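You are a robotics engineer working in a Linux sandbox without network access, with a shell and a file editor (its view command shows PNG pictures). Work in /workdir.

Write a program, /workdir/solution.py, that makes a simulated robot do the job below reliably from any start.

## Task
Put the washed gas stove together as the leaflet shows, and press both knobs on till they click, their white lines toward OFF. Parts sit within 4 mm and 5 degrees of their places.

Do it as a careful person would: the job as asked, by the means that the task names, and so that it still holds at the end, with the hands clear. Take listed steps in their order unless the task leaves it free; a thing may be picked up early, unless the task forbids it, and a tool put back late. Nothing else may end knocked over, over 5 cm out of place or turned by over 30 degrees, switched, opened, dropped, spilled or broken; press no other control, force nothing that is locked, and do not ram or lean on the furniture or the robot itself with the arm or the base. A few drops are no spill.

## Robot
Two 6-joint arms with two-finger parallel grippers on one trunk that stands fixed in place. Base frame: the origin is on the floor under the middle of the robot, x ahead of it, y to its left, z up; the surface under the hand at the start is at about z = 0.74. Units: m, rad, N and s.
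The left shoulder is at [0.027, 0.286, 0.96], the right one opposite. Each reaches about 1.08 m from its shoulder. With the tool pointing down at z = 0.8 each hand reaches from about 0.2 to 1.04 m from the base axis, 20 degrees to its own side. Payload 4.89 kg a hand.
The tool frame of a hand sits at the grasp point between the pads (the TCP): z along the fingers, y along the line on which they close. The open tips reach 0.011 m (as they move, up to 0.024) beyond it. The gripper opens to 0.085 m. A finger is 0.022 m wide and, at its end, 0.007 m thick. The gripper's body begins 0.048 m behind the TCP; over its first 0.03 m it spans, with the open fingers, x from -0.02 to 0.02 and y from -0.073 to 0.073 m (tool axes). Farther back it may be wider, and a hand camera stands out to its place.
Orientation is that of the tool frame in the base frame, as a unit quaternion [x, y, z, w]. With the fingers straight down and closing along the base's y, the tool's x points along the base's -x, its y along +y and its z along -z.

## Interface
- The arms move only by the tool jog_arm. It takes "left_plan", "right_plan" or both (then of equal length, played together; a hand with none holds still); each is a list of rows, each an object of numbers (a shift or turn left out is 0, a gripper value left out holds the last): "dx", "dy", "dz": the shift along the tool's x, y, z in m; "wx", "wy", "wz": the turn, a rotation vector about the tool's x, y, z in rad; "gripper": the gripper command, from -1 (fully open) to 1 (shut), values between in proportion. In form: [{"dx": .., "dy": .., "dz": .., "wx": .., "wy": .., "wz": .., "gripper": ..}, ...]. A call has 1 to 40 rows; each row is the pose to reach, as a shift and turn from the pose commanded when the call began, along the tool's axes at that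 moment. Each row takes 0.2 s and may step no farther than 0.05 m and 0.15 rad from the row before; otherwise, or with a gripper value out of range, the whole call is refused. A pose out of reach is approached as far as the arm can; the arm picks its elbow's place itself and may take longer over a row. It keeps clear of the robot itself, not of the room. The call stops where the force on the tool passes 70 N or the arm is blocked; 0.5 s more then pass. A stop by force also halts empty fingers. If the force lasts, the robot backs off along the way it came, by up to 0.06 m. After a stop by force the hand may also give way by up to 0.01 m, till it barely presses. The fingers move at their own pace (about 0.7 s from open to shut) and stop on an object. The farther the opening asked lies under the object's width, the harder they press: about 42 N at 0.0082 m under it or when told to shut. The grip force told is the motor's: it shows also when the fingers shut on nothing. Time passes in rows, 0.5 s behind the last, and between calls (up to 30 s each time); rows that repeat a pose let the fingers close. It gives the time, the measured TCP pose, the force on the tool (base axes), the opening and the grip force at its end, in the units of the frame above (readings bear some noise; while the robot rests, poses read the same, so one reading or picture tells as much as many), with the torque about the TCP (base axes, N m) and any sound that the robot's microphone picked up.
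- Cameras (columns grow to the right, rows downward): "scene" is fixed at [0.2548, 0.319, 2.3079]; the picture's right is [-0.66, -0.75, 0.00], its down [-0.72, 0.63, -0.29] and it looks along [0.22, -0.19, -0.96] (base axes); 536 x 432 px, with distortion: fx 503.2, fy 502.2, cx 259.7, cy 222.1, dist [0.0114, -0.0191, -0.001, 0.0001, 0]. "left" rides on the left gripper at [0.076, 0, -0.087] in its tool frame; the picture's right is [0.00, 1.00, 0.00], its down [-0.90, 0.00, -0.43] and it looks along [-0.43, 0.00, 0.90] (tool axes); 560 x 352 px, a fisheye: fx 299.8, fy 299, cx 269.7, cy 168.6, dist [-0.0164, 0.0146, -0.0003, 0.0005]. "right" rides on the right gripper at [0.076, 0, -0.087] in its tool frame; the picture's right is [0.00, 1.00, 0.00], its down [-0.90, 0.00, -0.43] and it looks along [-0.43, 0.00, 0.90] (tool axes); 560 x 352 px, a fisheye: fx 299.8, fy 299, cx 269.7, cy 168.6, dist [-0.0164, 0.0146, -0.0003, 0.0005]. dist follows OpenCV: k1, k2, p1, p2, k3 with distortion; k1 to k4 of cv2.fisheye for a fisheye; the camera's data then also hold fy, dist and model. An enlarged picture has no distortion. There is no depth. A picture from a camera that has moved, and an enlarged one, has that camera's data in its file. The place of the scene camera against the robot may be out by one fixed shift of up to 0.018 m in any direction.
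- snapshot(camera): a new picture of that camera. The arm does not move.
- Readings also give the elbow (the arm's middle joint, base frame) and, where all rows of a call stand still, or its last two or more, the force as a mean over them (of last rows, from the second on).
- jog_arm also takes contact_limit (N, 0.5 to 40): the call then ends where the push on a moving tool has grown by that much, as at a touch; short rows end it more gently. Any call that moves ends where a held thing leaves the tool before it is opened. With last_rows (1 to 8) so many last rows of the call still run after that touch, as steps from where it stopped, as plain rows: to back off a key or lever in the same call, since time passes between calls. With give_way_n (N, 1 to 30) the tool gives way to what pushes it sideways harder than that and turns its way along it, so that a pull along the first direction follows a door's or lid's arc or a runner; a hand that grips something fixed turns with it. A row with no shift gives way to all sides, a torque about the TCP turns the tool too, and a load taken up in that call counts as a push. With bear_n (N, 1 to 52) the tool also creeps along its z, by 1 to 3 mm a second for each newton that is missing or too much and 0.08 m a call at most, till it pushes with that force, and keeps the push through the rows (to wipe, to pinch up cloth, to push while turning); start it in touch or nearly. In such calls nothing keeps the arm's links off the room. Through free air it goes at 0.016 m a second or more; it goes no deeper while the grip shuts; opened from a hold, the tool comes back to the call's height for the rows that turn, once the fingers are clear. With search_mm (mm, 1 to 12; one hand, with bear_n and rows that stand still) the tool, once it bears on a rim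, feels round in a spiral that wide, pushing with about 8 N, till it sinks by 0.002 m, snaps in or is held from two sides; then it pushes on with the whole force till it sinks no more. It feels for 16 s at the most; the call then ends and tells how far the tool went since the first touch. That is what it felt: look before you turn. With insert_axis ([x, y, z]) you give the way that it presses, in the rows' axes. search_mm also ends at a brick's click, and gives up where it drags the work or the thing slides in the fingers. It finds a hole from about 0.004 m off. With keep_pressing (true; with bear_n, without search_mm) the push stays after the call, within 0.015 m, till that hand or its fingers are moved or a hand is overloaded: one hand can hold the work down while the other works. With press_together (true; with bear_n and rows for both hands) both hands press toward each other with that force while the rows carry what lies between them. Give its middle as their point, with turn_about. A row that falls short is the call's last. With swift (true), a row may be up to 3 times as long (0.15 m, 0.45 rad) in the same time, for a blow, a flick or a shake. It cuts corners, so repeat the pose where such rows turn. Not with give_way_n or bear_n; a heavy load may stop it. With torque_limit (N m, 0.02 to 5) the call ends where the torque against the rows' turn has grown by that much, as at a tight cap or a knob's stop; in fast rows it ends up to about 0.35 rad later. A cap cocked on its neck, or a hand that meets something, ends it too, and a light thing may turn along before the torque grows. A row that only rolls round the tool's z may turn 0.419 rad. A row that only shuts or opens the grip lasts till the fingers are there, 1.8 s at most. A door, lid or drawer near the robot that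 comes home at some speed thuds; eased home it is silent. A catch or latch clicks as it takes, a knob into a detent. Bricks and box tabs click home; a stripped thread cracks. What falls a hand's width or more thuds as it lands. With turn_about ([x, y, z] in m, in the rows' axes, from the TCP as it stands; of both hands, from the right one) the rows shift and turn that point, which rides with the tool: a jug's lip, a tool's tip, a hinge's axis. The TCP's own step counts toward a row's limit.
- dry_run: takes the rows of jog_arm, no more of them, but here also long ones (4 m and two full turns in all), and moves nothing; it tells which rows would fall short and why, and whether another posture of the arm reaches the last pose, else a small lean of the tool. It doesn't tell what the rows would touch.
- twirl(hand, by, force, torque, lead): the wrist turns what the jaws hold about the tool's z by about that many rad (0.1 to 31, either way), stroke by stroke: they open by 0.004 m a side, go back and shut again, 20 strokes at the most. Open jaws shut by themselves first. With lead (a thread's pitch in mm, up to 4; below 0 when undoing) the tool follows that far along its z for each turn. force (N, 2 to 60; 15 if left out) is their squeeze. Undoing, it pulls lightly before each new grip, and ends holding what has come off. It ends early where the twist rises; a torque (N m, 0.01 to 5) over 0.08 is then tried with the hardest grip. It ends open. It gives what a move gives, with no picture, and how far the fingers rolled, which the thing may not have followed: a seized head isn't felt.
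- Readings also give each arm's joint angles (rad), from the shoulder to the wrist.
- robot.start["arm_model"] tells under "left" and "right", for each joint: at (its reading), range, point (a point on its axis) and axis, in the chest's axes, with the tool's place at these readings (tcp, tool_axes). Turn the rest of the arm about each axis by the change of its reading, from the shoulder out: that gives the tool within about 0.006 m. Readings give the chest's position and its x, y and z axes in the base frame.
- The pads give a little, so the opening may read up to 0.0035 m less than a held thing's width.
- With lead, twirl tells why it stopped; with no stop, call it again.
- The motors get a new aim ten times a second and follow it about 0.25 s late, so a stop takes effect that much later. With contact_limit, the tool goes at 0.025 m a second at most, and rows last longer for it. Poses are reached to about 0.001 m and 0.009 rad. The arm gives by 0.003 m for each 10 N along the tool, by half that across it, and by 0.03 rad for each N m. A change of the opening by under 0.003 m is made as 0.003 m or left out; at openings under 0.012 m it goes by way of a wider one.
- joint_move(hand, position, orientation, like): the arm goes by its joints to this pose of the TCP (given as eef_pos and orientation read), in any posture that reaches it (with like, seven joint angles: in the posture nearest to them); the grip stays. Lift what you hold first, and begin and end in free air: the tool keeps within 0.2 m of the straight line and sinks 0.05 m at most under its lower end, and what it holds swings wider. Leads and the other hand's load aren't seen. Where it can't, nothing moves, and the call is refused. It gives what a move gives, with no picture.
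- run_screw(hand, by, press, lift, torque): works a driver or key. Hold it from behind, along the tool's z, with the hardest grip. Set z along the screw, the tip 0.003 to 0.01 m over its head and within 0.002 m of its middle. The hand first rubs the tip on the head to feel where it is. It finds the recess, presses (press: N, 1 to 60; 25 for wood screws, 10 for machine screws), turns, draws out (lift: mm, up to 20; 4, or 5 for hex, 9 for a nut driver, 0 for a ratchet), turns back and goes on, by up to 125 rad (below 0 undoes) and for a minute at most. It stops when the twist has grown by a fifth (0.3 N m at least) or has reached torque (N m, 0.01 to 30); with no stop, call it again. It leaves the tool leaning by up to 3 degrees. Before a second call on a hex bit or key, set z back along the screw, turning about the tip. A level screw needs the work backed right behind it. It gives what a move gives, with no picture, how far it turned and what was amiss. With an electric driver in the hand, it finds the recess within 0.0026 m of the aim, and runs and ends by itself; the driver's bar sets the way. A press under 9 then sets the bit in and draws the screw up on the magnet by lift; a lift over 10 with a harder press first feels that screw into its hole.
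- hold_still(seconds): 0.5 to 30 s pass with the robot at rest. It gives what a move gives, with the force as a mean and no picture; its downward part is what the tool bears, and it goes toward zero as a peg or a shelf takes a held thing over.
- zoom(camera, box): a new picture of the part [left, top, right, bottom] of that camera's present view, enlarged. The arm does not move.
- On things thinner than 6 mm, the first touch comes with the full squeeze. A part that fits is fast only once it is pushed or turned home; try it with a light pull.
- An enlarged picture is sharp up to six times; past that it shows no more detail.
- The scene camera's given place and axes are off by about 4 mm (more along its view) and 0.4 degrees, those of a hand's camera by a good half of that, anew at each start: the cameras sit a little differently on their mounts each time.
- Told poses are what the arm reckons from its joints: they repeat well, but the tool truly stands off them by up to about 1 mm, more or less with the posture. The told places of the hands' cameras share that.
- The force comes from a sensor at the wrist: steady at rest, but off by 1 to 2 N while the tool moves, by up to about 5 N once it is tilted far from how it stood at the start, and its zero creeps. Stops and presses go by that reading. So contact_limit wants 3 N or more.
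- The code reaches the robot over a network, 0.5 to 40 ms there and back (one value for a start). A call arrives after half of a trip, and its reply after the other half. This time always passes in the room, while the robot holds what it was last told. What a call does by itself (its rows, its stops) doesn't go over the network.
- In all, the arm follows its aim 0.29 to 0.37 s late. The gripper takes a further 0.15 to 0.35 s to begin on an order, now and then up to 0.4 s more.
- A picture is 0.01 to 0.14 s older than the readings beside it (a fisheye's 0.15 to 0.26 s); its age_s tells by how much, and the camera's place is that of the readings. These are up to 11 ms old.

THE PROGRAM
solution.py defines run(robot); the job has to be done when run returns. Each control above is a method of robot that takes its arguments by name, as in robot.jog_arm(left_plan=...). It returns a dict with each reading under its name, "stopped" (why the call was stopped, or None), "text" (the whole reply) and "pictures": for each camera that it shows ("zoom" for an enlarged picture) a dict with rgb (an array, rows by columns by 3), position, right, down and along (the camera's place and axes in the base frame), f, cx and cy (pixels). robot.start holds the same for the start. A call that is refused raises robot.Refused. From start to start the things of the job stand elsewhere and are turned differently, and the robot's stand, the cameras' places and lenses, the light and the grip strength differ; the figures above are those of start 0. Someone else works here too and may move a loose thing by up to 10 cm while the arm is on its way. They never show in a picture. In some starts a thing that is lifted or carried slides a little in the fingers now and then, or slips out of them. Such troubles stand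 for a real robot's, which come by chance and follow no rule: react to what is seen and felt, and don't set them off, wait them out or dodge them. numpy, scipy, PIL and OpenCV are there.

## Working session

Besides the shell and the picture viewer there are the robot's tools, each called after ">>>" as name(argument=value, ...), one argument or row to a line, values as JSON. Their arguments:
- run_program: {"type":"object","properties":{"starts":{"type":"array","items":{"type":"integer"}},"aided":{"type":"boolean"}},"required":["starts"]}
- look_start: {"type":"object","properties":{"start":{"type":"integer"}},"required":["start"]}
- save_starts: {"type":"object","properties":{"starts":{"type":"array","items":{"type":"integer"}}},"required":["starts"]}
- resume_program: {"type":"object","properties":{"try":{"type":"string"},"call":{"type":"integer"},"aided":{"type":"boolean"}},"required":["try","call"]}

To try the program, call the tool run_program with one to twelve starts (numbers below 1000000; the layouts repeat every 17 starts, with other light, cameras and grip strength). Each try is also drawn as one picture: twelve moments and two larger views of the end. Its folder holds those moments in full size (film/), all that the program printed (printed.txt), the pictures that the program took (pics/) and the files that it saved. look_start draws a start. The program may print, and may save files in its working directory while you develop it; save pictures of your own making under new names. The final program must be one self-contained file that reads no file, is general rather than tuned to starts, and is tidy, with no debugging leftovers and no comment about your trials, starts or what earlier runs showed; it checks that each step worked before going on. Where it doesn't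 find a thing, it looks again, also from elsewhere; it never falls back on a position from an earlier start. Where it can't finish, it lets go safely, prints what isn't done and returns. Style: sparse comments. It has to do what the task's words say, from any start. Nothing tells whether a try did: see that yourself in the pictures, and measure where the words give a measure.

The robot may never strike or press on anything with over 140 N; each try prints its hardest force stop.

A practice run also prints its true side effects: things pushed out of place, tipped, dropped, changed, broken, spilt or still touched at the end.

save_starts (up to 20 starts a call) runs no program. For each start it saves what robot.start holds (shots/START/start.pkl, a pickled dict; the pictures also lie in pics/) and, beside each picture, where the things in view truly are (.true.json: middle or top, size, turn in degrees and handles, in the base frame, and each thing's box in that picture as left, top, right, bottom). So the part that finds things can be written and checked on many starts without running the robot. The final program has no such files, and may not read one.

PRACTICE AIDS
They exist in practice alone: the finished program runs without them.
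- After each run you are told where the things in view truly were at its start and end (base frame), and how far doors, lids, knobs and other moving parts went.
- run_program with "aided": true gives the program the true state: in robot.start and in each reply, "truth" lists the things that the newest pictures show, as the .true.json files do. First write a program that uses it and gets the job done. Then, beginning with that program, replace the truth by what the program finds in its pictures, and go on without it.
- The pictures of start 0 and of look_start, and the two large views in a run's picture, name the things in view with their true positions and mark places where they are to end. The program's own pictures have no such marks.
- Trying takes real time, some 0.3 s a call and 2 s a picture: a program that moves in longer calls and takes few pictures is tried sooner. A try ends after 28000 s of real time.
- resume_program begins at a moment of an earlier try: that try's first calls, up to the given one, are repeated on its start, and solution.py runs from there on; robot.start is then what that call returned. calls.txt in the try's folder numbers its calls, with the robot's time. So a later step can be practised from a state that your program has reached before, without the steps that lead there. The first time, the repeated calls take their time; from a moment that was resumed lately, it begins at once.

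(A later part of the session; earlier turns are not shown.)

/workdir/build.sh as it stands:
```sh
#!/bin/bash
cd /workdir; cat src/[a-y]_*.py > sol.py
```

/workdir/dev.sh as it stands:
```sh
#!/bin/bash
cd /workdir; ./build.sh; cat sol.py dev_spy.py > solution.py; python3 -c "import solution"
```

```bash
cd /workdir && cat src/e_parts.py src/f_scene.py src/g_plan.py
```

```text
# ---------------------------------------------------------------- parts

class Grip:
    """A tool pose in a part's frame: the pads on the point at (mm), the tips depth past it but above floor."""

    def __init__(self, at, width, opening, depth, floor=None, yaw=0, lean=0, bank=0, aside=0, cost=0.0):
        turn = rot(UP * yaw * DEG) @ rot((bank * DEG, 0, 0)) @ pointing(0, lean * DEG)
        if floor is not None:
            depth = min(depth, (at[2] - floor - 11 * abs(np.sin(lean * DEG))) / np.cos(lean * DEG))
        self.width, self.opening = width * MM, opening * MM
        self.frame = pose(np.array(at) * MM + turn @ (aside * MM, 0, depth * MM - tip_of(self.width)), turn)
        self.cost = cost + abs(lean) / 10


class Part:
    """A loose part. seats are its possible poses on the stove, turns its symmetry.

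    It sinks by depth (mm) into its seat and may be let go of slack above it. grips are for
    fitting it, side_grips for standing it up again.
    """

    def __init__(self, name, shape, seats, turns, depth, slack, grips, side_grips):
        self.name, self.shape, self.seats, self.grips, self.side_grips = name, shape, seats, grips, side_grips
        self.spins, self.round = spins(turns), shape.core is shape
        self.side_spins = spins(4 if turns == 4 else 24)
        self.depth, self.slack = depth * MM, slack * MM
        self.pose = self.seat = None

    @property
    def body(self):
        return self.shape, self.pose

    @property
    def middle(self):
        return apply(self.pose, self.shape.middle)


LEANS = (0, 8, 16, 24)
EITHER_LEAN = LEANS + (-8, -16)
JETS = [(jet_shape(r), pose(np.array([x, 18, 68]) * MM)) for x, r in ((-117.5, 11), (117.5, 8))]
SPINDLES = [(SPINDLE, pose(np.array([x, -111, 68]) * MM)) for x in (-53, 53)]


def seat_on(body, height):
    return raised(body[1], height * MM - body[1][2, 3])


def from_all_sides(at, width, depth, yaws=(0,)):
    return [Grip(at, width, width + 14, depth, yaw=yaw, lean=lean, aside=aside, cost=abs(aside) / 5)
            for yaw in yaws for lean in range(-176, 177, 8) for aside in (0, 6, -6)]


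def burner_parts(size, jet, pan, hole, r, bore, stem, throat, cap, support, inner):
    def across(radius, z, depth, floor):
        return ([Grip((0, 0, z), 2 * radius, 2 * radius + 14, depth, floor, lean=lean) for lean in LEANS],
                from_all_sides((0, 0, z), 2 * radius, 4))

    wall = [Grip((0, side * (pan - 2), 10), 3, 16, 5.5, 3.5, lean=lean, bank=-11 * side)
            for side in (1, -1) for lean in LEANS[:2]]
    bar, post = (inner + 12) / np.sqrt(2), (support - 1) / np.sqrt(2)
    bars = [Grip((bar, bar, 57), 4.7, 20, 8, 46, yaw, lean, cost=cost)
            for yaw, cost in ((45, 0), (225, 0.8)) for lean in EITHER_LEAN]
    kinds = [("drip pan", pan_shape(pan, hole), 68, 24, 18, 3, wall, []),
             ("burner base", base_shape(r, bore, stem), 72, 24, 14, 8, *across(r, 20, 9, 8)),
             ("flame ring", ring_shape(r, throat), 91, 24, 7, 4, *across(r, 11.5, 4, 5)),
             ("burner cap", cap_shape(cap, throat - 0.5), 102, 24, 7, 4.5, *across(cap, 10, 4.3, 3.5)),
             ("pan support", support_shape(support, inner), 68, 4, 16, 3, bars,
              from_all_sides((post, post, 32), 4.7, 8, (45, 225)))]
    return [Part(f"{size} {name}", shape, [seat_on(jet, z)], *rest) for name, shape, z, *rest in kinds]


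def knob_parts():
    grips = [Grip((0, 0, 23.5), 9.6, 24, 5, 18.5, yaw, lean) for yaw in (90, 270) for lean in EITHER_LEAN]
    grips += [Grip((0, 0, 10), 36, 50, 6, 3, yaw, lean, cost=1.5) for yaw in range(0, 360, 30) for lean in LEANS]
    seats, side_grips = [seat_on(spindle, 70) for spindle in SPINDLES], from_all_sides((0, 0, 9), 36, 6)
    return [Part(name, KNOB, seats, 1, 16, 13, grips, side_grips) for name in ("first knob", "second knob")]


def all_parts():
    """The parts in the leaflet's order."""
    large = burner_parts("large", JETS[0], 68, 20, 30, 11.5, 20, 15, 26, 75.5, 34.4)
    small = burner_parts("small", JETS[1], 56, 17, 23, 8.5, 17, 8, 19, 63.5, 27.4)
    return [part for pair in zip(large, small) for part in pair] + knob_parts()


# ---------------------------------------------------------------- scene

WORK_AREA = (0.33, 1.2, -0.9, 0.9)
SURE, LIKELY = 0.6, 0.45


def white_line(picture, frame):
    """How much brighter a knob's bar is where the line should be than at its other end."""
    line = np.array([(0, y, 29) for y in (5, 7, 9, 11, 13)]) * MM
    marked, plain = (picture.colours(apply(frame, line * (1, sign, 1))).mean() for sign in (1, -1))
    return (marked - plain) / (marked + plain + 10)


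def best_views(pictures, shape, frame, others, count=3):
    """The pictures that show the most of a body, and at least half of it."""
    middle, ranked = apply(frame, shape.middle), []
    for picture in pictures:
        if picture.shows(middle):
            whole = picture.unhidden(picture.outlines([(shape, frame)], 8), [(shape, frame)])[2].sum()
            share = picture.contour([(shape, frame)], others, 8)[2].sum() / max(whole, 1)
            if share > 0.5:
                steepness = unit(picture.eye - middle)[2]
                ranked.append((share ** 3 * steepness ** 2 / np.linalg.norm(picture.eye - middle), picture))
    return [picture for _, picture in sorted(ranked, key=lambda entry: -entry[0])[:count]]


def best_spin(shape, frame, picture, span):
    if shape.core is shape:
        return frame
    found = scan([(shape, pose())], frame @ spins(60)[:30], picture, around(apply(frame, shape.middle), span), 1)
    return found[0][1] if found else frame


def stands_on_table(frame):
    return tilt_of(frame) < 4 * DEG and abs(frame[2, 3] - TABLE) < 3 * MM


class Scene:
    """Where the stove, the leaflet, the wall and the parts were last seen."""

    def __init__(self):
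        self.parts = all_parts()
        self.stove = self.leaflet = None
        self.wall = -0.72
        self.spots = []

    def stove_bodies(self):
        """The stove and what is fitted to it, in its own frame."""
        fitted = [(part.shape, part.seat) for part in self.parts if part.seat is not None]
        return [(HOB, pose())] + JETS + SPINDLES + fitted

    def stack_at(self, seat):
        return [body for body in self.stove_bodies()[1:] if flat_gap(body[1], seat) < 0.01]

    def bodies(self, without=None):
        bodies = [part.body for part in self.parts if part.pose is not None and part is not without]
        if self.stove is not None:
            bodies += moved([(HOB, pose())] + JETS + SPINDLES, self.stove)
        if self.leaflet is not None:
            bodies += moved([BOARD, STAND], self.leaflet)
        return bodies

    def find_leaflet(self, picture):
        headings = [upright(0, 0, TABLE, yaw * DEG) for yaw in range(-126, -53, 4)]
        matches = [fit([BOARD], frame, [picture], (15, 15, 0, 0, 0, 3), self.bodies())
                   for _, frame in scan([BOARD], headings, picture, (0.8, 1.3, -0.45, 0.45), blur=3.5)]
        matches = [match for match in matches if match.score > 0.5 and match.count > 60]
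        if matches:
            self.leaflet = max(matches, key=lambda match: match.score).pose
        return bool(matches)

    def find_wall(self, pictures):
        """The wall stands a hand's width beyond the table's right edge."""
        outermost = min([part.middle[1] - part.shape.radius for part in self.parts if part.pose is not None] + [-0.4])
        ys = outermost - np.arange(0.01, 0.4, 0.002)
        points = np.stack(np.meshgrid(np.linspace(0.55, 1.0, 30), ys, [TABLE]), -1)[:, :, 0]
        hits, shown = np.zeros(len(ys)), np.zeros(len(ys))
        for picture in pictures:
            inside = picture.shows(points)
            away = picture.edge_distance(picture.project(points), picture.normal_angle(points, np.eye(3)[0]))
            hits, shown = hits + (inside & (away < 3)).sum(1), shown + inside.sum(1)
        edge = ys[hits > 0.5 * np.maximum(shown, 20)]
        self.wall = edge[0] - 0.11 if len(edge) else outermost - 0.19

    def find_stove(self, pictures):
        """Fixes the stove from pairs of what stands highest on its burners and spindles."""
        marks = []
        for _, place in JETS + SPINDLES:
            shape, local = self.stack_at(place)[:5][-1]
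            level = [upright(0, 0, TABLE + local[2, 3])]
            spots = [entry for picture in pictures
                     for entry in scan([(shape.core, pose())], level, picture, (0.35, 1.1, -0.45, 0.45))]
            marks.append((local[:2, 3], [frame[:2, 3] for _, frame in distinct(spots, 0.01)[:8]]))
        guesses = []
        for (a, spots_a), (b, spots_b) in itertools.combinations(marks, 2):
            for p, q in itertools.product(spots_a, spots_b):
                if abs(np.linalg.norm(q - p) - np.linalg.norm(b - a)) < 6 * MM:
                    frame = upright(0, 0, TABLE, np.angle(complex(*(q - p)) / complex(*(b - a))))
                    frame[:2, 3] = (p + q) / 2 - frame[:2, :2] @ (a + b) / 2
                    misses = [np.linalg.norm(np.array(spots) - frame[:2, :2] @ mark - frame[:2, 3], axis=1).min()
                              for mark, spots in marks if spots]
                    guesses.append((sum(1 / (1 + (miss / 0.006) ** 2) for miss in misses), frame))
        return any(agreement > 2.4 and self.fit_stove(pictures, frame)
                   for agreement, frame in distinct(guesses, 0.01)[:3])

    def fit_stove(self, pictures, frame):
        bodies = self.stove_bodies()
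        marks = apply(frame, np.array([local[:3, 3] for _, local in JETS + SPINDLES]))
        views = sorted((picture for picture in pictures if picture.shows(marks).any()),
                       key=lambda picture: np.linalg.norm(picture.eye[:2] - frame[:2, 3] + (0.1, 0)))[:4]
        match = fit(bodies[1:], frame, views, (3, 3, 0, 0, 0, 1), moved(bodies[:1], frame))
        if match.score > 0.35:
            self.stove = match.pose
            for part in self.parts:
                if part.seat is not None:
                    part.pose = self.stove @ part.seat
        return match.score > 0.35

    def vet(self, part, match, picture):
        """Turns a knob's pose toward its white line and marks down a match of the wrong colour."""
        others = self.bodies(part)
        if part.shape is KNOB and match.pose[:3, 2] @ unit(picture.eye - match.pose[:3, 3]) > 0.5:
            if white_line(picture, match.pose) < 0:
                match.pose = match.pose @ upright(0, 0, 0, np.pi)
                again = fit([(KNOB, pose())], match.pose, [picture], (1, 1, 0, 0, 0, 2), others, match.pose[:3, :3],
                            tries=200)
                match.pose, match.score = again.pose, again.score
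            if white_line(picture, match.pose) < 0.1:
                match.score *= 0.6
        if picture.shade(part.shape, match.pose, others) != part.shape.shade:
            match.score *= 0.5
        return match

    def examine(self, part, frame, pictures, span=3):
        """Fits a part near this pose in the pictures that show it best."""
        others, matches = self.bodies(part), []
        loose = 0 if stands_on_table(frame) else 3
        spread = span, span, loose, loose, loose, 0 if part.round else 4
        for picture in best_views(pictures, part.shape, frame, others):
            start = best_spin(part.shape, frame, picture, span * MM)
            match = fit([(part.shape, pose())], start, [picture], spread, others, frame[:3, :3], tries=1000)
            matches.append(self.vet(part, match, picture))
        if not matches:
            return Match(frame)
        best = max(matches, key=lambda match: match.score)
        return Match(best.pose, (best.score + np.mean([match.score for match in matches])) / 2, best.count)

    def has_room_for(self, part, frame):
        middle = apply(frame, part.shape.middle)
        twins = [other for other in self.parts if other.pose is not None and other is not part
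                 and 0.7 < other.shape.reach / part.shape.reach < 1.4]
        return (all(np.linalg.norm(other.middle - middle) > 0.008 for other in twins)
                and clearance([(part.shape, frame)], self.bodies(part)) > -4 * MM)

    def standing(self, part, pictures, area):
        """Matches for places where the part may stand upright on the table."""
        core = part.shape.core
        spots = [(merit, frame) for picture in pictures
                 for merit, frame in scan([(core, pose())], [upright(0, 0, TABLE)], picture, area, 4)
                 if merit > 0.5 and picture.shade(core, frame) == core.shade and self.has_room_for(part, frame)]
        return [self.examine(part, frame, pictures) for _, frame in distinct(spots, 0.01)[:5]]

    def fallen(self, part, pictures, area):
        """Matches for a part that lies in any attitude on the table or the stove."""
        core, matches = part.shape.core, []
        levels = [TABLE]
        if distance_to([(HOB, self.stove)], np.array([[np.mean(area[:2]), np.mean(area[2:]), TABLE]]), 1) < area[1] - area[0]:
            levels += [TABLE + 0.07, TABLE + 0.1]
        for tilt in np.array([0, 180, 20, 45, 68, 90, 112, 135, 160]) * DEG:
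            turns = spins(max(round(16 * np.sin(tilt)), 1))[:, :3, :3] @ rot((tilt, 0, 0))
            spots = []
            for picture, level in itertools.product(pictures, levels):
                lying = [resting(part.shape, turn, level) for turn in turns]
                spots += [(merit, frame, picture) for merit, frame in scan([(core, pose())], lying, picture, area, 3, 3)
                          if merit > 0.45 and picture.shade(core, frame, self.bodies(part)) == core.shade
                          and not self.explains(part, frame, picture)]
            matches += [self.triangulate(part, frame, picture, pictures) for _, frame, picture in distinct(spots, 0.008)[:3]]
        return matches

    def explains(self, part, frame, picture):
        """Whether a sighting's edges are mostly those of things already known."""
        known = picture.known_edges(self.bodies(part))
        points = picture.project(picture.contour([(part.shape.core, frame)])[0])
        return len(points) < 8 or np.mean(known.query(points)[0] < 5) > 0.6

    def triangulate(self, part, frame, picture, pictures):
        shape, others = part.shape, self.bodies(part)
        sight = unit(apply(frame, shape.middle) - picture.eye)
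        across = unit(np.cross(sight, picture.axes[1]))
        axes = np.c_[across, np.cross(sight, across), sight]
        frame = fit([(shape.core, pose())], frame, [picture], (2, 2, 14, 10, 10, 10), others, axes, 3).pose
        frame = best_spin(shape, frame, picture, 2 * MM)
        views = best_views(pictures, shape, frame, others) or [picture]
        match = fit([(shape, pose())], frame, views, (2, 2, 7, 5, 5, 5), others, axes, 3)
        match = self.vet(part, match, views[0])
        if stands_on_table(match.pose):
            match.pose = upright(*match.pose[:2, 3], TABLE, yaw_of(match.pose))
        body = [(shape, match.pose)]
        if abs(min(clearance(body, others), skin_of(body)[:, 2].min() - TABLE)) > 5 * MM or len(views) < 2:
            match.score *= 0.8
        return match

    def candidates(self, finder, pictures, area=WORK_AREA):
        """(score, pose, part) for all that may be a missing part, the likeliest first."""
        missing = [part for part in self.parts if part.pose is None]
        seen = {shape: finder(part, pictures, area) for shape, part in {p.shape: p for p in missing}.items()}
        found = [(match.score, match.pose, part) for part in missing for match in seen[part.shape] if match.score > 0.35]
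        return sorted(found, key=lambda entry: -entry[0] - 0.3 * (entry[2].shape is KNOB and entry[0] > SURE))

    def forget_moved(self, pictures):
        """Drops the places of loose parts that the pictures no longer show there."""
        for part in self.parts:
            if part.pose is not None and part.seat is None:
                match = self.examine(part, part.pose, pictures)
                if match.count and match.score < 0.35:
                    part.pose = None


# ---------------------------------------------------------------- planning

LINK_RADIUS = 0.062
LOOK_HEIGHT = 0.08
CARRY_HEIGHT = TABLE + 0.08
SURVEY_HEIGHT = 1.07
RESTING_ARM = Shape(boxes=[((-400, 120), (-130, 130), (-40, 450))])


def rest_pose(outward):
    return pose((0.42, 0.42 * outward, SURVEY_HEIGHT), pointing(0))


class Plan:
    def __init__(self, cost, arm, grip, pick, place, seat):
        self.cost, self.arm, self.grip, self.pick, self.place, self.seat = cost, arm, grip, pick, place, seat


class Planner:
    def __init__(self, scene):
        self.scene = scene

    def room(self, arm, frame, obstacles, width=None):
        """Clearance of the hand, its load and the wrist; the leaflet and the wall get a wider berth."""
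        bodies, joints = arm.bodies(frame, width), arm.posture(frame)[3]
        obstacles = obstacles + [(RESTING_ARM, pose(rest_pose(-arm.outward)[:3, 3]))]
        room = min(clearance(bodies, obstacles), joints[:, 1].min() - LINK_RADIUS - self.scene.wall,
                   distance_to(obstacles, joints, 0.1).min() - LINK_RADIUS, joints[:, 2].min() - LINK_RADIUS - TABLE,
                   skin_of(bodies)[:, 1].min() - self.scene.wall - 0.02)
        if self.scene.leaflet is not None:
            room = min(room, clearance(bodies, moved([BOARD, STAND], self.scene.leaflet), 0.04) - 0.01)
        return room

    def best_pose(self, arm, frames, width, obstacles, limit=50, slack=None):
        """(cost, pose) of the easiest of some tool poses.

        They are entered along the fingers or, with slack, from above and at least that near.
        """
        spare, roll, _, joints = arm.posture(frames)
        away = -frames[:, :3, 2] if slack is None else np.tile(UP, (len(frames), 1))
        before = frames.copy()
        before[:, :3, 3] += away * 0.045
        costs = 0.4 * np.abs(roll) + 20 * np.maximum(0.05 - spare, 0)
        costs += 20 * np.maximum(self.scene.wall + LINK_RADIUS + 0.04 - joints[..., 1].min(1), 0)
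        costs += 4 * np.maximum(-arm.outward * frames[:, 1, 3] - 0.1, 0)
        hand = skin_of(arm.bodies(pose(), width)[:2])
        lowest = (frames[:, 2, :3] @ hand.T).min(1) + frames[:, 2, 3]
        costs[~(arm.reaches(frames) & arm.reaches(before) & (lowest > TABLE + 0.8 * MM))] = np.inf
        best = limit, None
        for k in np.argsort(costs):
            if costs[k] >= best[0]:
                break
            low = self.room(arm, raised(frames[k], slack or 0), obstacles, width)
            if low > 0.8 * MM:
                high = min(self.room(arm, shifted(frames[k], away[k] * z), obstacles, width) for z in (0.015, 0.035, 0.06))
                cost = costs[k] + 200 * max(0.012 - high, 0) + (200 * max(0.005 - low, 0) if slack is None else 0)
                if high > 2 * MM and cost < best[0]:
                    best = cost, frames[k]
        return best

    def fitting(self, part, seats, arms):
        """The easiest way to take a part from where it lies to one of the seats."""
        obstacles, best = self.scene.bodies(part), None
        for grip, arm in itertools.product(sorted(part.grips, key=lambda grip: grip.cost), arms):
            limit = (best.cost if best else 50) - grip.cost
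            cost, pick = self.best_pose(arm, part.pose @ part.spins @ grip.frame, grip.opening, obstacles, limit)
            for seat in seats if pick is not None else ():
                more, place = self.best_pose(arm, self.scene.stove @ seat @ part.spins @ grip.frame, grip.opening,
                                             obstacles, limit - cost, min(part.slack, 4 * MM))
                if place is not None:
                    total = grip.cost + cost + more + flat_gap(pick, place)
                    if not best or total < best.cost:
                        best = Plan(total, arm, grip, pick, place, seat)
        return best

    def least_tilt(self, arm, part, hold, width):
        """The most upright way to lay down a part held at hold: (tilt, tool pose over the origin)."""
        axis = unit(hold[:3, 1] * (1, 1, 0))
        axis = axis * (1 if np.cross(axis, hold[:3, 2])[2] < 0 else -1)
        hand = skin_of([(arm.shape(width), pose()), (CAMERA_HOUSING, pose())])
        for tilt in np.arange(0, 130, 5) * DEG:
            tool = resting(part.shape, rot(axis * tilt)) @ hold
            wrist = backed(tool, arm.tool_length)[2, 3]
            if (hand @ tool[2, :3]).min() + tool[2, 3] > TABLE + 1.5 * MM and wrist > TABLE + LINK_RADIUS + 0.02:
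                return tilt, tool
        return np.pi, None

    def laying(self, arm, part, tool, width):
        """A tool pose turned from tool that lays the part on a free spot of the table."""
        obstacles = self.scene.bodies(part)
        spots = [(min(distance_to(obstacles, spot[None] + UP * 0.01, 0.2)[0] - part.shape.reach, 0.06)
                  - 0.3 * rank, spot) for rank, spot in self.scene.spots if spot[1] * arm.outward > 0]
        options = [self.best_pose(arm, pose(spot * (1, 1, 0)) @ spins(24) @ tool, width, obstacles, slack=0.0)
                   + (merit,) for merit, spot in sorted(spots, key=lambda entry: -entry[0])[:8]]
        options = [(cost - 40 * merit, frame) for cost, frame, merit in options if frame is not None]
        return min(options, key=lambda option: option[0])[1] if options else None

    def righting(self, part, arms):
        """A way to take up a fallen part and lay it down more upright."""
        obstacles, tilts = self.scene.bodies(part), []
        for grip in part.side_grips + part.grips:
            tilt, tool = self.least_tilt(arms[0], part, grip.frame, grip.opening)
            if tilt < max(tilt_of(part.pose) - 20 * DEG, 0.01):
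                tilts.append((tilt / DEG / 4 + grip.cost, grip, tool))
        for cost, grip, tool in sorted(tilts, key=lambda entry: entry[0]):
            for arm in sorted(arms, key=lambda arm: -arm.outward * part.middle[1]):
                turns = part.spins if grip in part.grips else part.side_spins
                frames = part.pose @ turns @ grip.frame
                frames = frames[np.abs(frames[:, 2, 1]) < max(np.abs(frames[:, 2, 1]).min() + 0.1, 0.25)]
                pick = self.best_pose(arm, frames, grip.opening, obstacles)[1]
                place = None if pick is None else self.laying(arm, part, tool, grip.opening)
                if place is not None:
                    return Plan(cost, arm, grip, pick, place, None)
        return None

    def route(self, arm, goal):
        """Stops on the way to the goal: up as far as needed, across, and down."""
        obstacles = self.scene.bodies(arm.load)
        hang = max(frame[2, 3] - skin_of(arm.bodies(frame))[:, 2].min() for frame in (arm.aim, goal))
        for extra, pull in itertools.product((0, 0.015, 0.03, 0.05, 0.07, 0.1, 0.14, 0.2, 0.27), (0, 0.12)):
            level = CARRY_HEIGHT + hang + extra
            stops = [arm.drawn_in(raised(frame, max(level - frame[2, 3], 0)), 0.011) for frame in (arm.aim, goal)]
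            if pull:
                stops.insert(1, shifted(arm.blend(*stops, 0.5), (-pull, 0, 0)))
                if stops[1][0, 3] < 0.5 or extra < 0.05:
                    continue
            if all(self.is_free(arm, a, b, obstacles) for a, b in zip(stops, stops[1:])):
                return stops + [goal]
        raise Setback("no free way for the arm")

    def is_free(self, arm, a, b, obstacles):
        count = int(gap(a, b) / 0.015 + abs(arm.posture(a)[1] - arm.posture(b)[1]) / 0.15) + 2
        frames = [arm.blend(a, b, share) for share in np.linspace(0, 1, count)]
        return (arm.posture(np.array(frames))[0].min() > 0.005
                and all(self.room(arm, frame, obstacles) > 0.01 for frame in frames[::-1]))

    def view_of(self, arm, place, bodies, rise):
        """A pose near and turned like place from which the camera sees the bodies past the load."""
        obstacles, views = self.scene.bodies(arm.load), []
        points = skin_of(bodies)
        points = points[::len(points) // 120 + 1]
        ahead, aside = unit(-place[:3, 0] * (1, 1, 0)), unit(place[:3, 1] * (1, 1, 0))
        for forward, side, up in itertools.product((0, 0.025, 0.05, 0.075), (0, -0.07, 0.07), (0, 0.03, 0.06)):
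            frame = shifted(place, ahead * forward + aside * side + UP * (rise + up))
            if arm.reaches(frame):
                pixels = arm.pixels(frame, points)
                seen = ((pixels > 6) & (pixels < arm.picture_size - 6)).all(1)
                seen &= in_sight(points, arm.eye_at(frame), arm.bodies(frame)[::2])
                views.append((seen.mean() - 1.5 * (forward + abs(side) + up), frame))
        for _, frame in sorted(views, key=lambda view: -view[0]):
            if self.room(arm, frame, obstacles) > 0.011:
                return frame
        return arm.drawn_in(raised(place, rise + 0.06))
```

```bash
cd /workdir && cat src/h_job.py dev_spy.py
```

```text
# ---------------------------------------------------------------- job

TRIES_PER_PART = 9


class Job:
    def __init__(self, robot):
        self.left, self.right = self.arms = Arm(robot, "left"), Arm(robot, "right")
        self.scene = Scene()
        self.planner = Planner(self.scene)
        self.active = None

    # moving

    def go(self, arm, goal):
        if self.active not in (None, arm):
            self.go(self.active, rest_pose(self.active.outward))
        self.active = arm
        arm.move(*self.planner.route(arm, goal), speed=0.15 if arm.load else 0.22)

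    def withdraw(self, arm, length=LOOK_HEIGHT):
        way = unit(UP - arm.aim[:3, 2])
        arm.move(arm.drawn_in(shifted(arm.aim, way * length), 0.011), speed=0.1)

    def look_at(self, arm, bodies, border=0.012):
        points = skin_of(bodies)[::3]
        return arm.look(np.vstack([points + shift * border for shift in circle(4)]), 2)

    def overlook(self, point, distance, slant=0.0, side=0.0):
        """Brings a camera to look at a point from above, from behind by slant and from the side by side."""
        arm = self.left if point[1] > -0.02 else self.right
        heading = np.arctan2(*(point - arm.shoulder)[1::-1])
        for lean, more in itertools.product((0, 15, 30), (0, 0.05, 0.1, 0.16)):
            turn = pointing(heading, lean * DEG)
            sight = turn @ unit(np.array([-0.15 - slant, side * arm.outward, 1]))
            frame = pose(point - sight * (distance + more) - turn @ arm.lens_at, turn)
            if arm.reaches(frame) and self.planner.room(arm, frame, self.scene.bodies()) > 0.015:
                break
        self.go(arm, arm.drawn_in(frame))
        return arm

    # finding

    def begin(self):
        for arm in self.arms:
            arm.open(FULL_OPENING)
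            arm.move(raised(arm.aim, max(SURVEY_HEIGHT - arm.aim[2, 3], 0)), rest_pose(arm.outward))
        for arm, ahead in itertools.product(self.arms, (0.06, 0.16, 0.26)):
            if not arm.lens_error.any():
                self.go(arm, shifted(rest_pose(arm.outward), (ahead, 0, 0)))
                arm.calibrate()
        pictures = self.survey()
        if not self.scene.find_stove(pictures):
            pictures += self.survey(-0.06)
            if not self.scene.find_stove(pictures):
                raise Setback("the stove was not found")
        for y in (0, -0.1, 0.15):
            self.go(self.left, pose((0.58, y, SURVEY_HEIGHT), pointing(0, 45 * DEG)))
            corners = [(x, y + side, z) for x, z in ((0.83, TABLE), (1.1, 1.05)) for side in (-0.36, 0.36)]
            if self.scene.find_leaflet(self.left.look(corners)):
                break
        self.adopt(self.scene.candidates(self.scene.standing, pictures))
        self.scene.find_wall(pictures)
        for outward in (1, -1):
            places = [part.pose[:3, 3] for part in self.scene.parts if part.pose is not None and part.pose[1, 3] * outward > 0]
            self.scene.spots += [(np.linalg.norm((a + b) / 2 - np.mean(places, 0)), (a + b) / 2)
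                                 for a, b in itertools.combinations_with_replacement(places, 2)]

    def survey(self, offset=0.0):
        pictures = []
        for arm, y, xs in ((self.right, -0.42, (0.56, 0.72, 0.88)), (self.left, 0.42, (0.56, 0.72, 0.88)),
                           (self.left, 0, (0.76, 0.56))):
            for x in xs:
                self.go(arm, arm.drawn_in(pose((x + offset, y - offset * np.sign(y), SURVEY_HEIGHT), pointing(0))))
                arm.open(FULL_OPENING)
                below = arm.aim[:3, 3] * (1, 1, 0) + UP * TABLE
                pictures += [arm.look([below + (dx, side * dy, 0) for dx in (-0.12, 0.2) for dy in (-0.06, 0.33)], 4)
                             for side in (1, -1)]
        return pictures

    def inspect(self, part, frame):
        """Fits a part in two close pictures from different sides."""
        pictures = []
        for slant, side in ((0, 0), (0.4, -0.3)):
            arm = self.overlook(apply(frame, part.shape.middle), 0.14 + 1.3 * part.shape.reach, slant, side)
            pictures.append(self.look_at(arm, [(part.shape, frame)], 0.02))
        return self.scene.triangulate(part, frame, pictures[0], pictures)

    def adopt(self, candidates):
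        """Takes sure sightings of standing parts as they are and looks at others from close by."""
        for sure in (True, False):
            for score, frame, part in candidates:
                if (sure == (score > SURE and stands_on_table(frame)) and part.pose is None
                        and self.scene.has_room_for(part, frame)):
                    match = Match(frame, score) if sure else self.inspect(part, frame)
                    if match.score > LIKELY and self.scene.has_room_for(part, match.pose):
                        part.pose = match.pose

    def search(self, part):
        """Looks for a part round its last place, then all over the table."""
        scene = self.scene
        if part.pose is not None:
            near, part.pose = part.middle * (1, 1, 0) + UP * (TABLE + 0.03), None
            pictures = []
            for slant, side in ((0, 0), (0.25, -0.3)):
                arm = self.overlook(near, 0.33, slant, side)
                arm.open(FULL_OPENING)
                pictures.append(arm.look(near + circle(8) * (0.11 + part.shape.reach)))
            scene.forget_moved(pictures)
            for finder in (scene.standing, scene.fallen):
                self.adopt(scene.candidates(finder, pictures, around(near, 0.16)))
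        for offset in (0, -0.06):
            if part.pose is None:
                pictures = self.survey(offset)
                if not scene.fit_stove(pictures, scene.stove):
                    scene.find_stove(pictures)
                scene.forget_moved(pictures)
                for finder in (scene.standing, scene.fallen):
                    self.adopt(scene.candidates(finder, pictures))
        if part.pose is None:
            raise Setback(f"the {part.name} was not found")

    # handling

    def plan_for(self, part, arms):
        taken = [other.seat for other in self.scene.parts]
        seats = [seat for seat in part.seats if not any(seat is other for other in taken)]
        plan = self.planner.fitting(part, seats, arms) if tilt_of(part.pose) < 40 * DEG else None
        plan = plan or self.planner.righting(part, arms)
        if not plan:
            raise Setback(f"no grip on the {part.name}")
        return plan

    def pick_up(self, part):
        plan = self.plan_for(part, self.arms)
        arm = plan.arm
        if stands_on_table(part.pose):
            self.go(arm, arm.drawn_in(backed(plan.pick, LOOK_HEIGHT)))
            arm.open(plan.grip.opening)
            match = self.scene.examine(part, part.pose, [self.look_at(arm, [part.body])], 4)
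            if match.score < LIKELY:
                raise Setback(f"the {part.name} is not where it was")
            part.pose = match.pose
            plan = self.plan_for(part, [arm])
        before = backed(plan.pick, 0.045)
        self.go(arm, before)
        arm.open(plan.grip.opening)
        arm.settle(before)
        if arm.feel(plan.pick):
            raise Setback(f"touched something on the way to the {part.name}")
        arm.shut()
        if arm.width < 1.2 * MM or abs(arm.width - plan.grip.width) > 4.5 * MM:
            arm.open(plan.grip.opening)
            raise Setback(f"missed the {part.name}")
        arm.load, arm.load_pose = part, inverse(arm.tool) @ part.pose
        return plan

    def measure_load(self, arm):
        part, tool = arm.load, arm.tool
        picture = self.look_at(arm, [(part.shape, tool @ arm.load_pose)], 0.008)
        best = Match(None)
        for spread in ((2, 1.5, 2, 2, 3, 2), (6, 2, 6, 4, 10, 4), (10, 2, 10, 6, 25, 8)):
            match = fit([(part.shape, pose())], tool @ arm.load_pose, [picture], spread, axes=tool[:3, :3],
                        rounds=3, tries=3000)
            best = match if match.score > best.score + 0.03 else best
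            if best.score > SURE:
                break
        if best.score < 0.4:
            raise Setback(f"the {part.name} is not seen in the fingers")
        arm.load_pose = inverse(tool) @ best.pose

    def sight_seat(self, arm, plan):
        """The seat's pose as this hand's camera sees it."""
        part, stove = arm.load, self.scene.stove
        stack = self.scene.stack_at(plan.seat)
        mates = [stack[0]] if len(stack) < 3 else [stack[-1], stack[-2]] if part.round else [stack[1], stack[-2]]
        self.go(arm, self.planner.view_of(arm, plan.place, moved(mates[:1], stove), part.depth + 0.02))
        picture = self.look_at(arm, moved(mates[:1], stove))
        for mate in mates:
            others = [body for body in stack if body is not mate]
            match = fit([mate], stove, [picture], (3, 3, 0, 0, 0, 0), moved(others, stove) + arm.bodies(arm.tool)[2:])
            if match.score > LIKELY and match.count > 30:
                return match.pose @ plan.seat
        self.doubt_stove = True
        raise Setback(f"the seat of the {part.name} is not seen")

    def levelled(self, arm, target):
        """The tool pose that puts the load on the target with the least turning."""
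        part, held = arm.load, arm.aim @ arm.load_pose
        if part.round:
            turn = unit(np.cross(held[:3, 2], UP)) * tilt_of(held)
            target = pose(target[:3, 3], rot(turn) @ held[:3, :3])
        else:
            target = max(target @ part.spins, key=lambda frame: np.sum(frame[:3, :3] * held[:3, :3]))
        return target @ inverse(arm.load_pose)

    def insert(self, arm, plan, target):
        part = arm.load
        obstacles, clear = self.scene.bodies(part), part.depth + 0.007
        self.go(arm, raised(shifted(plan.place, (target - self.scene.stove @ plan.seat)[:3, 3]), clear))
        for shift in np.vstack([np.zeros((2, 3)), circle(4) * 2 * MM]):
            self.measure_load(arm)
            goal = shifted(self.levelled(arm, target), shift)
            stops = [z for z in np.arange(-1.5 * MM, part.slack, 0.5 * MM)
                     if clearance(arm.bodies(raised(goal, z), plan.grip.opening)[:2], obstacles) > 0.3 * MM]
            if not stops or not arm.reaches(np.array([goal, raised(goal, clear)]), 0.005).all():
                raise Setback(f"the {part.name} sits badly in the fingers")
            arm.settle(raised(goal, clear))
            if not arm.feel(raised(goal, stops[0]), 4.0) or arm.tool[2, 3] - goal[2, 3] < part.slack:
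                return
            arm.move(raised(goal, clear), speed=0.05)
        raise Setback(f"the {part.name} does not go in")

    def press(self, arm):
        """Bears down harder and harder till the knob clicks."""
        down = [float(v) for v in -arm.aim[2, :3]]
        for force in (14, 26, 38, 52):
            if "snap" in arm.sounds or "click" in arm.sounds:
                break
            arm.call([{}] * 8, bear_n=force, insert_axis=down)
            arm.aim = arm.tool
        return "snap" in arm.sounds or "click" in arm.sounds

    def is_seated(self, part, match, target):
        off = inverse(target) @ match.pose
        return (match.score > LIKELY and np.hypot(*off[:2, 3]) < 2.8 * MM and abs(off[2, 3]) < 1.8 * MM
                and tilt_of(off) < 2.5 * DEG
                and (part.round or abs(wrap(yaw_of(off), 2 * np.pi / len(part.spins))) < 3.5 * DEG))

    def check_seated(self, arm, part, target):
        picture = self.look_at(arm, [(part.shape, target)])
        match = fit([(part.shape, pose())], target, [picture], (2, 2, 2, 2, 2, 0 if part.round else 3),
                    self.scene.bodies(part))
        if not self.is_seated(part, match, target):
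            match = self.inspect(part, target)
        if not self.is_seated(part, match, target):
            raise Setback(f"the {part.name} does not sit right")
        part.pose = match.pose

    def lay_down(self, arm, opening):
        part = arm.load
        _, tool = self.planner.least_tilt(arm, part, inverse(arm.load_pose), opening)
        place = None if tool is None else self.planner.laying(arm, part, tool, opening)
        if place is None:
            raise Setback(f"no place for the {part.name}")
        self.go(arm, raised(place, 0.03))
        arm.feel(raised(place, -1 * MM), 4.0)
        part.pose = arm.tool @ arm.load_pose
        arm.open(opening)
        self.withdraw(arm)

    def install(self, part):
        plan = self.pick_up(part)
        arm = plan.arm
        if plan.seat is None:
            self.lay_down(arm, plan.grip.opening)
            self.search(part)
            return
        target = self.sight_seat(arm, plan)
        arm.sounds = ""
        self.insert(arm, plan, target)
        clicked = part.shape is not KNOB or self.press(arm)
        arm.open(plan.grip.opening)
        part.pose = target
        self.withdraw(arm)
        if not clicked:
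            raise Setback(f"the {part.name} did not click")
        self.check_seated(arm, part, target)
        part.seat = plan.seat

    def recover(self, part):
        arm = self.active
        self.withdraw(arm, 0.045)
        if arm.load:
            self.lay_down(arm, arm.width + 0.014)
        self.search(part)

    def assemble(self):
        for part in self.scene.parts:
            setback = None if part.pose is not None else Setback(f"the {part.name} was not found")
            for _ in range(TRIES_PER_PART):
                try:
                    if setback:
                        self.recover(part)
                    setback = None
                    self.install(part)
                except Setback as trouble:
                    setback = trouble
                if part.seat is not None:
                    break
            else:
                raise setback or Setback(f"the {part.name} could not be stood up")

    def run(self):
        try:
            self.begin()
            self.assemble()
        except Setback as setback:
            print(f"Stopped: {setback}.")
        self.go(self.active, rest_pose(self.active.outward))
        print("Not done:", [part.name for part in self.scene.parts if part.seat is None])


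def run(robot):
    Job(robot).run()


import pickle as _pk, time as _time, sys as _sys
class Spy:
    def __init__(s, robot): s.r=robot; s.start=robot.start; s.Refused=robot.Refused; s.truth={}; s.n=0; s.np=0; s.t=0; s.note(robot.start)
    def note(s, rep):
        kn=[t for t in rep.get('truth',[]) or [] if 'knob' in t['name']]
        for t in rep.get('truth',[]) or []:
            if 'knob' not in t['name']: s.truth[t['name']]=t
        if kn: s.knobs=kn
        s.t=rep.get('time',s.t)
        return rep
    def __getattr__(s,k):
        def f(**a):
            s.n+=1; s.np+=k=='zoom'
            s.last=s.note(getattr(s.r,k)(**a))
            if s.last.get('stopped') and 'as much as was asked' not in s.last['stopped']: log('STOP',s.last['stopped'][:120],[np.round(s.last[h+'_eef_pos'],3) for h in ('left','right') if h+'_plan' in a])
            for key in s.last:
                if 'sound' in key or 'hear' in key: log('SOUND',key,s.last[key])
            return s.last
        return f
SPY=None
def log(*a):
    with open('log.txt','a') as f: print('[%d p%d %.0fs]'%(SPY.n,SPY.np,SPY.t),*a,file=f)
def tru(part):
    c=getattr(SPY,'knobs',[]) if part.shape is KNOB else [SPY.truth[part.name]] if part.name in SPY.truth else []
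    return ' '.join('TRUE %s tilt %s'%(t['centre'],t['tilt']) for t in c)
def mm(v): return '('+' '.join('%.1f'%x for x in np.array(v)*1000)+')'
def dg(v): return '('+' '.join('%.1f'%x for x in np.array(v)/DEG)+')'
def err(part,frame):
    mid=apply(frame,part.shape.middle)
    c=getattr(SPY,'knobs',[]) if part.shape is KNOB else [SPY.truth[part.name]] if part.name in SPY.truth else []
    if not c: return ''
    t=min(c,key=lambda t:np.linalg.norm(mid-t['centre']))
    return 'err'+mm(mid-t['centre'])+' tilt %.1f/%s'%(tilt_of(frame)/DEG,t['tilt'])+('' if part.round else ' dyaw %.1f'%(wrap(yaw_of(frame)-t['yaw']*DEG,2*np.pi/len(part.spins))/DEG))
FITS=[]
_fit=fit
def fit(bodies,start,pictures,*a,**k):
    m=_fit(bodies,start,pictures,*a,**k); FITS.append((m,start)); del FITS[:-5]; return m
def hook(cls,name):
    def deco(after):
        orig=getattr(cls,name)
        def f(self,*a,**k):
            try: r=orig(self,*a,**k)
            except Setback as e:
                if not getattr(e,'told',0): e.told=1; log('!!',name,type(e).__name__,e,'lastfit %.2f'%FITS[-1][0].score)
                raise
            after(self,r,*a); return r
        setattr(cls,name,f)
    return deco
@hook(Job,'begin')
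def _(j,r):
    sc=j.scene; log('begin',[mm(a.lens_error) for a in j.arms],'stove',mm(sc.stove[:2,3]),dg([yaw_of(sc.stove)]),'leaf',sc.leaflet is not None and mm(sc.leaflet[:2,3]),'wall %.3f'%sc.wall,'missing',[p.name for p in sc.parts if p.pose is None],'cpu %.0f'%_time.process_time())
@hook(Job,'pick_up')
def _(j,p,part,*a):
    log('PICK',part.name,p.arm.side,'cost %.1f/%.1f'%(p.cost,p.grip.cost),'roll',dg([p.arm.posture(p.pick)[1],p.arm.posture(p.place)[1]]),'w %.1f'%(p.arm.width*1000),'fit %.2f'%FITS[-1][0].score,err(part,part.pose),'off',mm(p.arm.tool[:3,3]-p.pick[:3,3]))
@hook(Job,'sight_seat')
def _(j,t,arm,plan):
    seat=plan.seat
    log('  seat %.2f n%d'%(FITS[-1][0].score,FITS[-1][0].count),mm((t-j.scene.stove@seat)[:3,3]),'view',mm(arm.aim[:3,3]-plan.place[:3,3]))
@hook(Job,'measure_load')
def _(j,r,arm):
    m,s=FITS[-1]; T=arm.tool; sh=arm.load.shape
    log('  load %.2f n%d'%(m.score,m.count),'shift',mm((apply(m.pose,sh.middle)-apply(s,sh.middle))@T[:3,:3]),'turn',dg(rotvec(m.pose[:3,:3]@s[:3,:3].T)@T[:3,:3]),err(arm.load,m.pose))
@hook(Arm,'feel')
def _(arm,r,goal,*a):
    if r or arm.load: log('  feel',r,mm(arm.tool[:3,3]-goal[:3,3]),np.round(arm.reading[arm.side+'_wrist_force'],1))
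@hook(Job,'insert')
def _(j,r,arm,plan,target): log('  inserted',mm((arm.tool@arm.load_pose-target)[:3,3]))
@hook(Job,'inspect')
def _(j,m,part,f): log('  inspect',part.name,'%.2f'%m.score,mm(apply(m.pose,part.shape.middle)),'tilt %.0f'%(tilt_of(m.pose)/DEG),tru(part))
@hook(Job,'lay_down')
def _(j,r,arm,*a): log('  laid',mm(arm.tool[:3,3]))
@hook(Job,'press')
def _(j,r,arm): log('  press',r,np.round(arm.reading[arm.side+'_wrist_force']))
@hook(Job,'install')
def _(j,r,part): pass
@hook(Job,'recover')
def _(j,r,part): pass
@hook(Job,'plan_for')
def _(j,r,part,*a): pass
@hook(Scene,'candidates')
def _(sc,r,finder,*a):
    if r and len(r)<40 and sc.spots: log('  cands',finder.__name__,['%s %.2f %s t%.0f'%(p.name[:1]+p.name.split()[-1],s,mm(apply(f,p.shape.middle)),tilt_of(f)/DEG) for s,f,p in r[:4]],'cpu %.0f'%_time.process_time())
@hook(Job,'check_seated')
def _(j,r,arm,part,target):
    m,s=FITS[-1]; log('  check %.2f n%d'%(m.score,m.count),mm((m.pose-target)[:3,3]),dg(rotvec(m.pose[:3,:3]@target[:3,:3].T)),err(part,m.pose))
@hook(Job,'search')
def _(j,r,part,*a): log('FOUND',part.name,mm(part.middle),'tilt %.0f'%(tilt_of(part.pose)/DEG),err(part,part.pose))
_run=run
def run(robot):
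    global SPY
    SPY=Spy(robot); _run(SPY); log('END cpu %.0f'%_time.process_time())
```

```bash
cd /workdir && cat tools.py t8.py; ls v | head -50; ls runs/009_start0; ls start0/pics
```

```text
import pickle, json, numpy as np, cv2
def start(i): return pickle.load(open(f'/workdir/shots/{i}/start.pkl','rb'))
def truth(i):
    out={}
    for c in ['scene','left','right']:
        for t in json.load(open(f'/workdir/shots/{i}/pics/000_{c}.true.json'))['things']:
            out[(t['name'],tuple(t['centre']))]=t
    return list(out.values())
def save(name,rgb,s=1):
    if s!=1: rgb=cv2.resize(rgb,None,fx=s,fy=s,interpolation=cv2.INTER_CUBIC)
    cv2.imwrite(f'/workdir/v/{name}.png',rgb[...,::-1])
def grid(ims,n):
    h=max(i.shape[0] for i in ims);w=max(i.shape[1] for i in ims)
    m=(len(ims)+n-1)//n
    G=np.zeros((m*h,n*w,3),np.uint8)
    for k,i in enumerate(ims):
        if i.ndim==2: i=np.dstack([i]*3)
        G[k//n*h:k//n*h+i.shape[0],k%n*w:k%n*w+i.shape[1]]=i
    return G
def pk(run,name): return pickle.load(open(f'/workdir/runs/{run}/{name}.pkl','rb'))
def zp(run,name):
    p=pk(run,name)['pictures']; return p[list(p)[0]]
def gam(im,g=0.6): return (255*(im/255.)**g).astype(np.uint8)
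def overlay(pic,bodies,others=(),size=None,edges=False,sp=8):
    im=gam(pic.rgb).copy()
    if edges:
        for u,v in pic.edge_at[:-1]: im[min(int(v+.5),im.shape[0]-1),min(int(u+.5),im.shape[1]-1)]=(0,255,0)
    if len(bodies):
        P,T,W=pic.contour(bodies,others,sp)
        for u,w in zip(pic.project(P),W): cv2.circle(im,(int(round(u[0]*16)),int(round(u[1]*16))),22,(255,0,0) if w>=1 else (0,80,255),-1,cv2.LINE_AA,4)
    return cv2.resize(im,(size,int(size*im.shape[0]/im.shape[1])),interpolation=cv2.INTER_AREA) if size else im
import glob as _g
def rpic(run,n):
    f=sorted(_g.glob(f'/workdir/runs/{run}/pics/*_zoom.png'))[n-1]
    d=json.load(open(f[:-4]+'.json')); d['rgb']=cv2.imread(f)[...,::-1].copy(); return d
def sheet(run,ns,size=400,cols=4,name='a'):
    ims=[]
    for n in ns:
        im=cv2.resize(gam(rpic(run,n)['rgb']),(size,size),interpolation=cv2.INTER_AREA); cv2.putText(im,str(n),(4,18),0,.6,(255,0,0),2); ims.append(im)
    save(name,grid(ims,cols))
from tools import *
from sol import *
import time,sys
class R: pass
def world(i):
    r=R(); r.start=start(i); j=Job(r); sc=j.scene; T=truth(i); kn=[t for t in T if 'knob' in t['name']]
    S=[t for t in T if 'gas' in t['name']][0]; sc.stove=upright(*S['centre'][:2],TABLE,S['yaw']*DEG)
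    for p in sc.parts:
        c=[t for t in T if t['name']==p.name] or ([kn.pop()] if kn and p.shape is KNOB else [])
        if c: p.pose=upright(*c[0]['centre'][:2],TABLE,0 if p.round else c[0]['yaw']*DEG)
    sc.wall=min(p.middle[1] for p in sc.parts if p.pose is not None)-0.21
    return j
if __name__=='__main__':
  for i in range(int(sys.argv[1]),int(sys.argv[2])):
    j=world(i); sc=j.scene; out=[]; t0=time.time()
    for p in sc.parts:
        if p.pose is None: out.append('?'); continue
        pl=j.plan_for(p,j.arms)
        if not pl: out.append('NONE:'+p.name); continue
        out.append('%s%.1f/%.1f'%(pl.arm.side[0],pl.cost,pl.grip.cost)); p.pose=sc.stove@pl.seat; p.seat=pl.seat
    print(i,' '.join(out),round(time.time()-t0,1))
a.png
b.png
b1.png
b2.png
c.png
d.png
calls.txt
film.png
printed.txt
solution.py
000_left.json
000_left.png
000_right.json
000_right.png
000_scene.json
000_scene.png
```

View /workdir/start0/pics/000_scene.png

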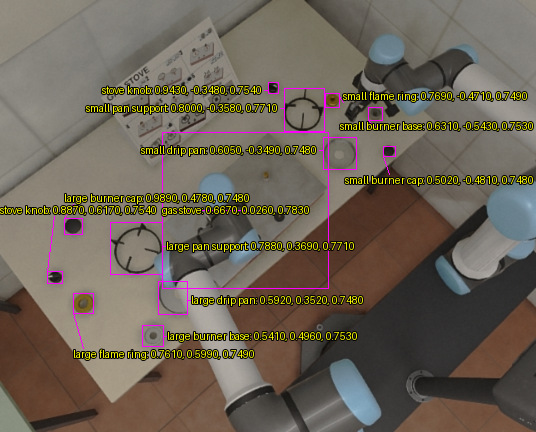

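```bash
cd /workdir && ./dev.sh && mkdir -p bak && cp -r src bak/src_v1 && echo ok
```

```text
ok
```

>>> run_program(
  starts=[1,5],
  aided=true,
)

```text
start 1: the program ran to its end; ended at 602 s after 327 calls; force stops 0; side effects: none; picture: runs/010_start1/film.png
truly, at the start (base frame, m): gas stove middle [0.734, -0.068, 0.783], turned -176.0 degrees; large drip pan middle [0.589, 0.332, 0.748], turned -110.0 degrees; large burner base middle [0.562, 0.523, 0.753], turned 177.0 degrees; large flame ring middle [0.755, 0.341, 0.749], turned 149.0 degrees; large burner cap middle [0.838, 0.453, 0.748], turned 149.0 degrees; large pan support middle [0.895, 0.319, 0.771], turned -89.0 degrees; small drip pan middle [0.563, -0.34, 0.748], turned 82.0 degrees; small burner base middle [0.766, -0.395, 0.753], turned 117.0 degrees; small flame ring middle [0.548, -0.602, 0.749], turned 66.0 degrees; small burner cap middle [0.67, -0.272, 0.748], turned -10.0 degrees; small pan support middle [0.926, -0.365, 0.771], turned 103.0 degrees; stove knob middle [0.796, 0.553, 0.754], turned -22.0 degrees; stove knob middle [0.844, -0.559, 0.754], turned 45.0 degrees
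truly, at the end (base frame, m): gas stove middle [0.734, -0.068, 0.783], turned -176.0 degrees; large drip pan middle [0.852, -0.078, 0.816], turned -121.0 degrees; large burner base middle [0.853, -0.079, 0.825], turned 116.0 degrees; large flame ring middle [0.853, -0.079, 0.84], turned 123.0 degrees; large burner cap middle [0.853, -0.079, 0.85], turned 142.0 degrees; large pan support middle [0.853, -0.077, 0.84], turned -176.0 degrees; small drip pan middle [0.618, -0.094, 0.816], turned 102.0 degrees; small burner base middle [0.617, -0.094, 0.825], turned 151.0 degrees; small flame ring middle [0.618, -0.095, 0.84], turned 114.0 degrees; small burner cap middle [0.618, -0.095, 0.85], turned -37.0 degrees; small pan support middle [0.618, -0.095, 0.84], turned -177.0 degrees; stove knob middle [0.778, 0.045, 0.825], turned -177.0 degrees; stove knob middle [0.675, 0.038, 0.825], turned -176.0 degrees
Not done: []

start 5: the program ran to its end; ended at 540 s after 307 calls; force stops 0; side effects: none; picture: runs/010_start5/film.png
truly, at the start (base frame, m): gas stove middle [0.773, 0.071, 0.783], turned 6.0 degrees; large drip pan middle [0.675, 0.422, 0.748], turned -101.0 degrees; large burner base middle [0.738, 0.68, 0.753], turned 71.0 degrees; large flame ring middle [0.85, 0.545, 0.749], turned -2.0 degrees; large burner cap middle [0.596, 0.549, 0.748], turned 96.0 degrees; large pan support middle [0.854, 0.395, 0.771], turned -90.0 degrees; small drip pan middle [0.68, -0.293, 0.748], turned -47.0 degrees; small burner base middle [0.553, -0.362, 0.753], turned 97.0 degrees; small flame ring middle [0.902, -0.495, 0.749], turned -9.0 degrees; small burner cap middle [0.9, -0.152, 0.748], turned 54.0 degrees; small pan support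 middle [0.939, -0.329, 0.771], turned 27.0 degrees; stove knob middle [0.693, 0.59, 0.754], turned 57.0 degrees; stove knob middle [0.579, -0.551, 0.754], turned 10.0 degrees
truly, at the end (base frame, m): gas stove middle [0.773, 0.071, 0.783], turned 6.0 degrees; large drip pan middle [0.654, 0.077, 0.816], turned -139.0 degrees; large burner base middle [0.654, 0.077, 0.825], turned 20.0 degrees; large flame ring middle [0.654, 0.078, 0.84], turned -40.0 degrees; large burner cap middle [0.654, 0.078, 0.85], turned -4.0 degrees; large pan support middle [0.854, 0.395, 0.771], turned -90.0 degrees; small drip pan middle [0.889, 0.102, 0.816], turned -87.0 degrees; small burner base middle [0.889, 0.101, 0.825], turned 162.0 degrees; small flame ring middle [0.889, 0.101, 0.84], turned 31.0 degrees; small burner cap middle [0.911, -0.198, 0.748], turned -91.0 degrees; small pan support middle [0.939, -0.329, 0.771], turned 27.0 degrees; stove knob middle [0.693, 0.59, 0.754], turned 57.0 degrees; stove knob middle [0.579, -0.551, 0.754], turned 10.0 degrees
Stopped: the small burner cap is not where it was.
Not done: ['small burner cap', 'large pan support', 'small pan support', 'first knob', 'second knob']
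```

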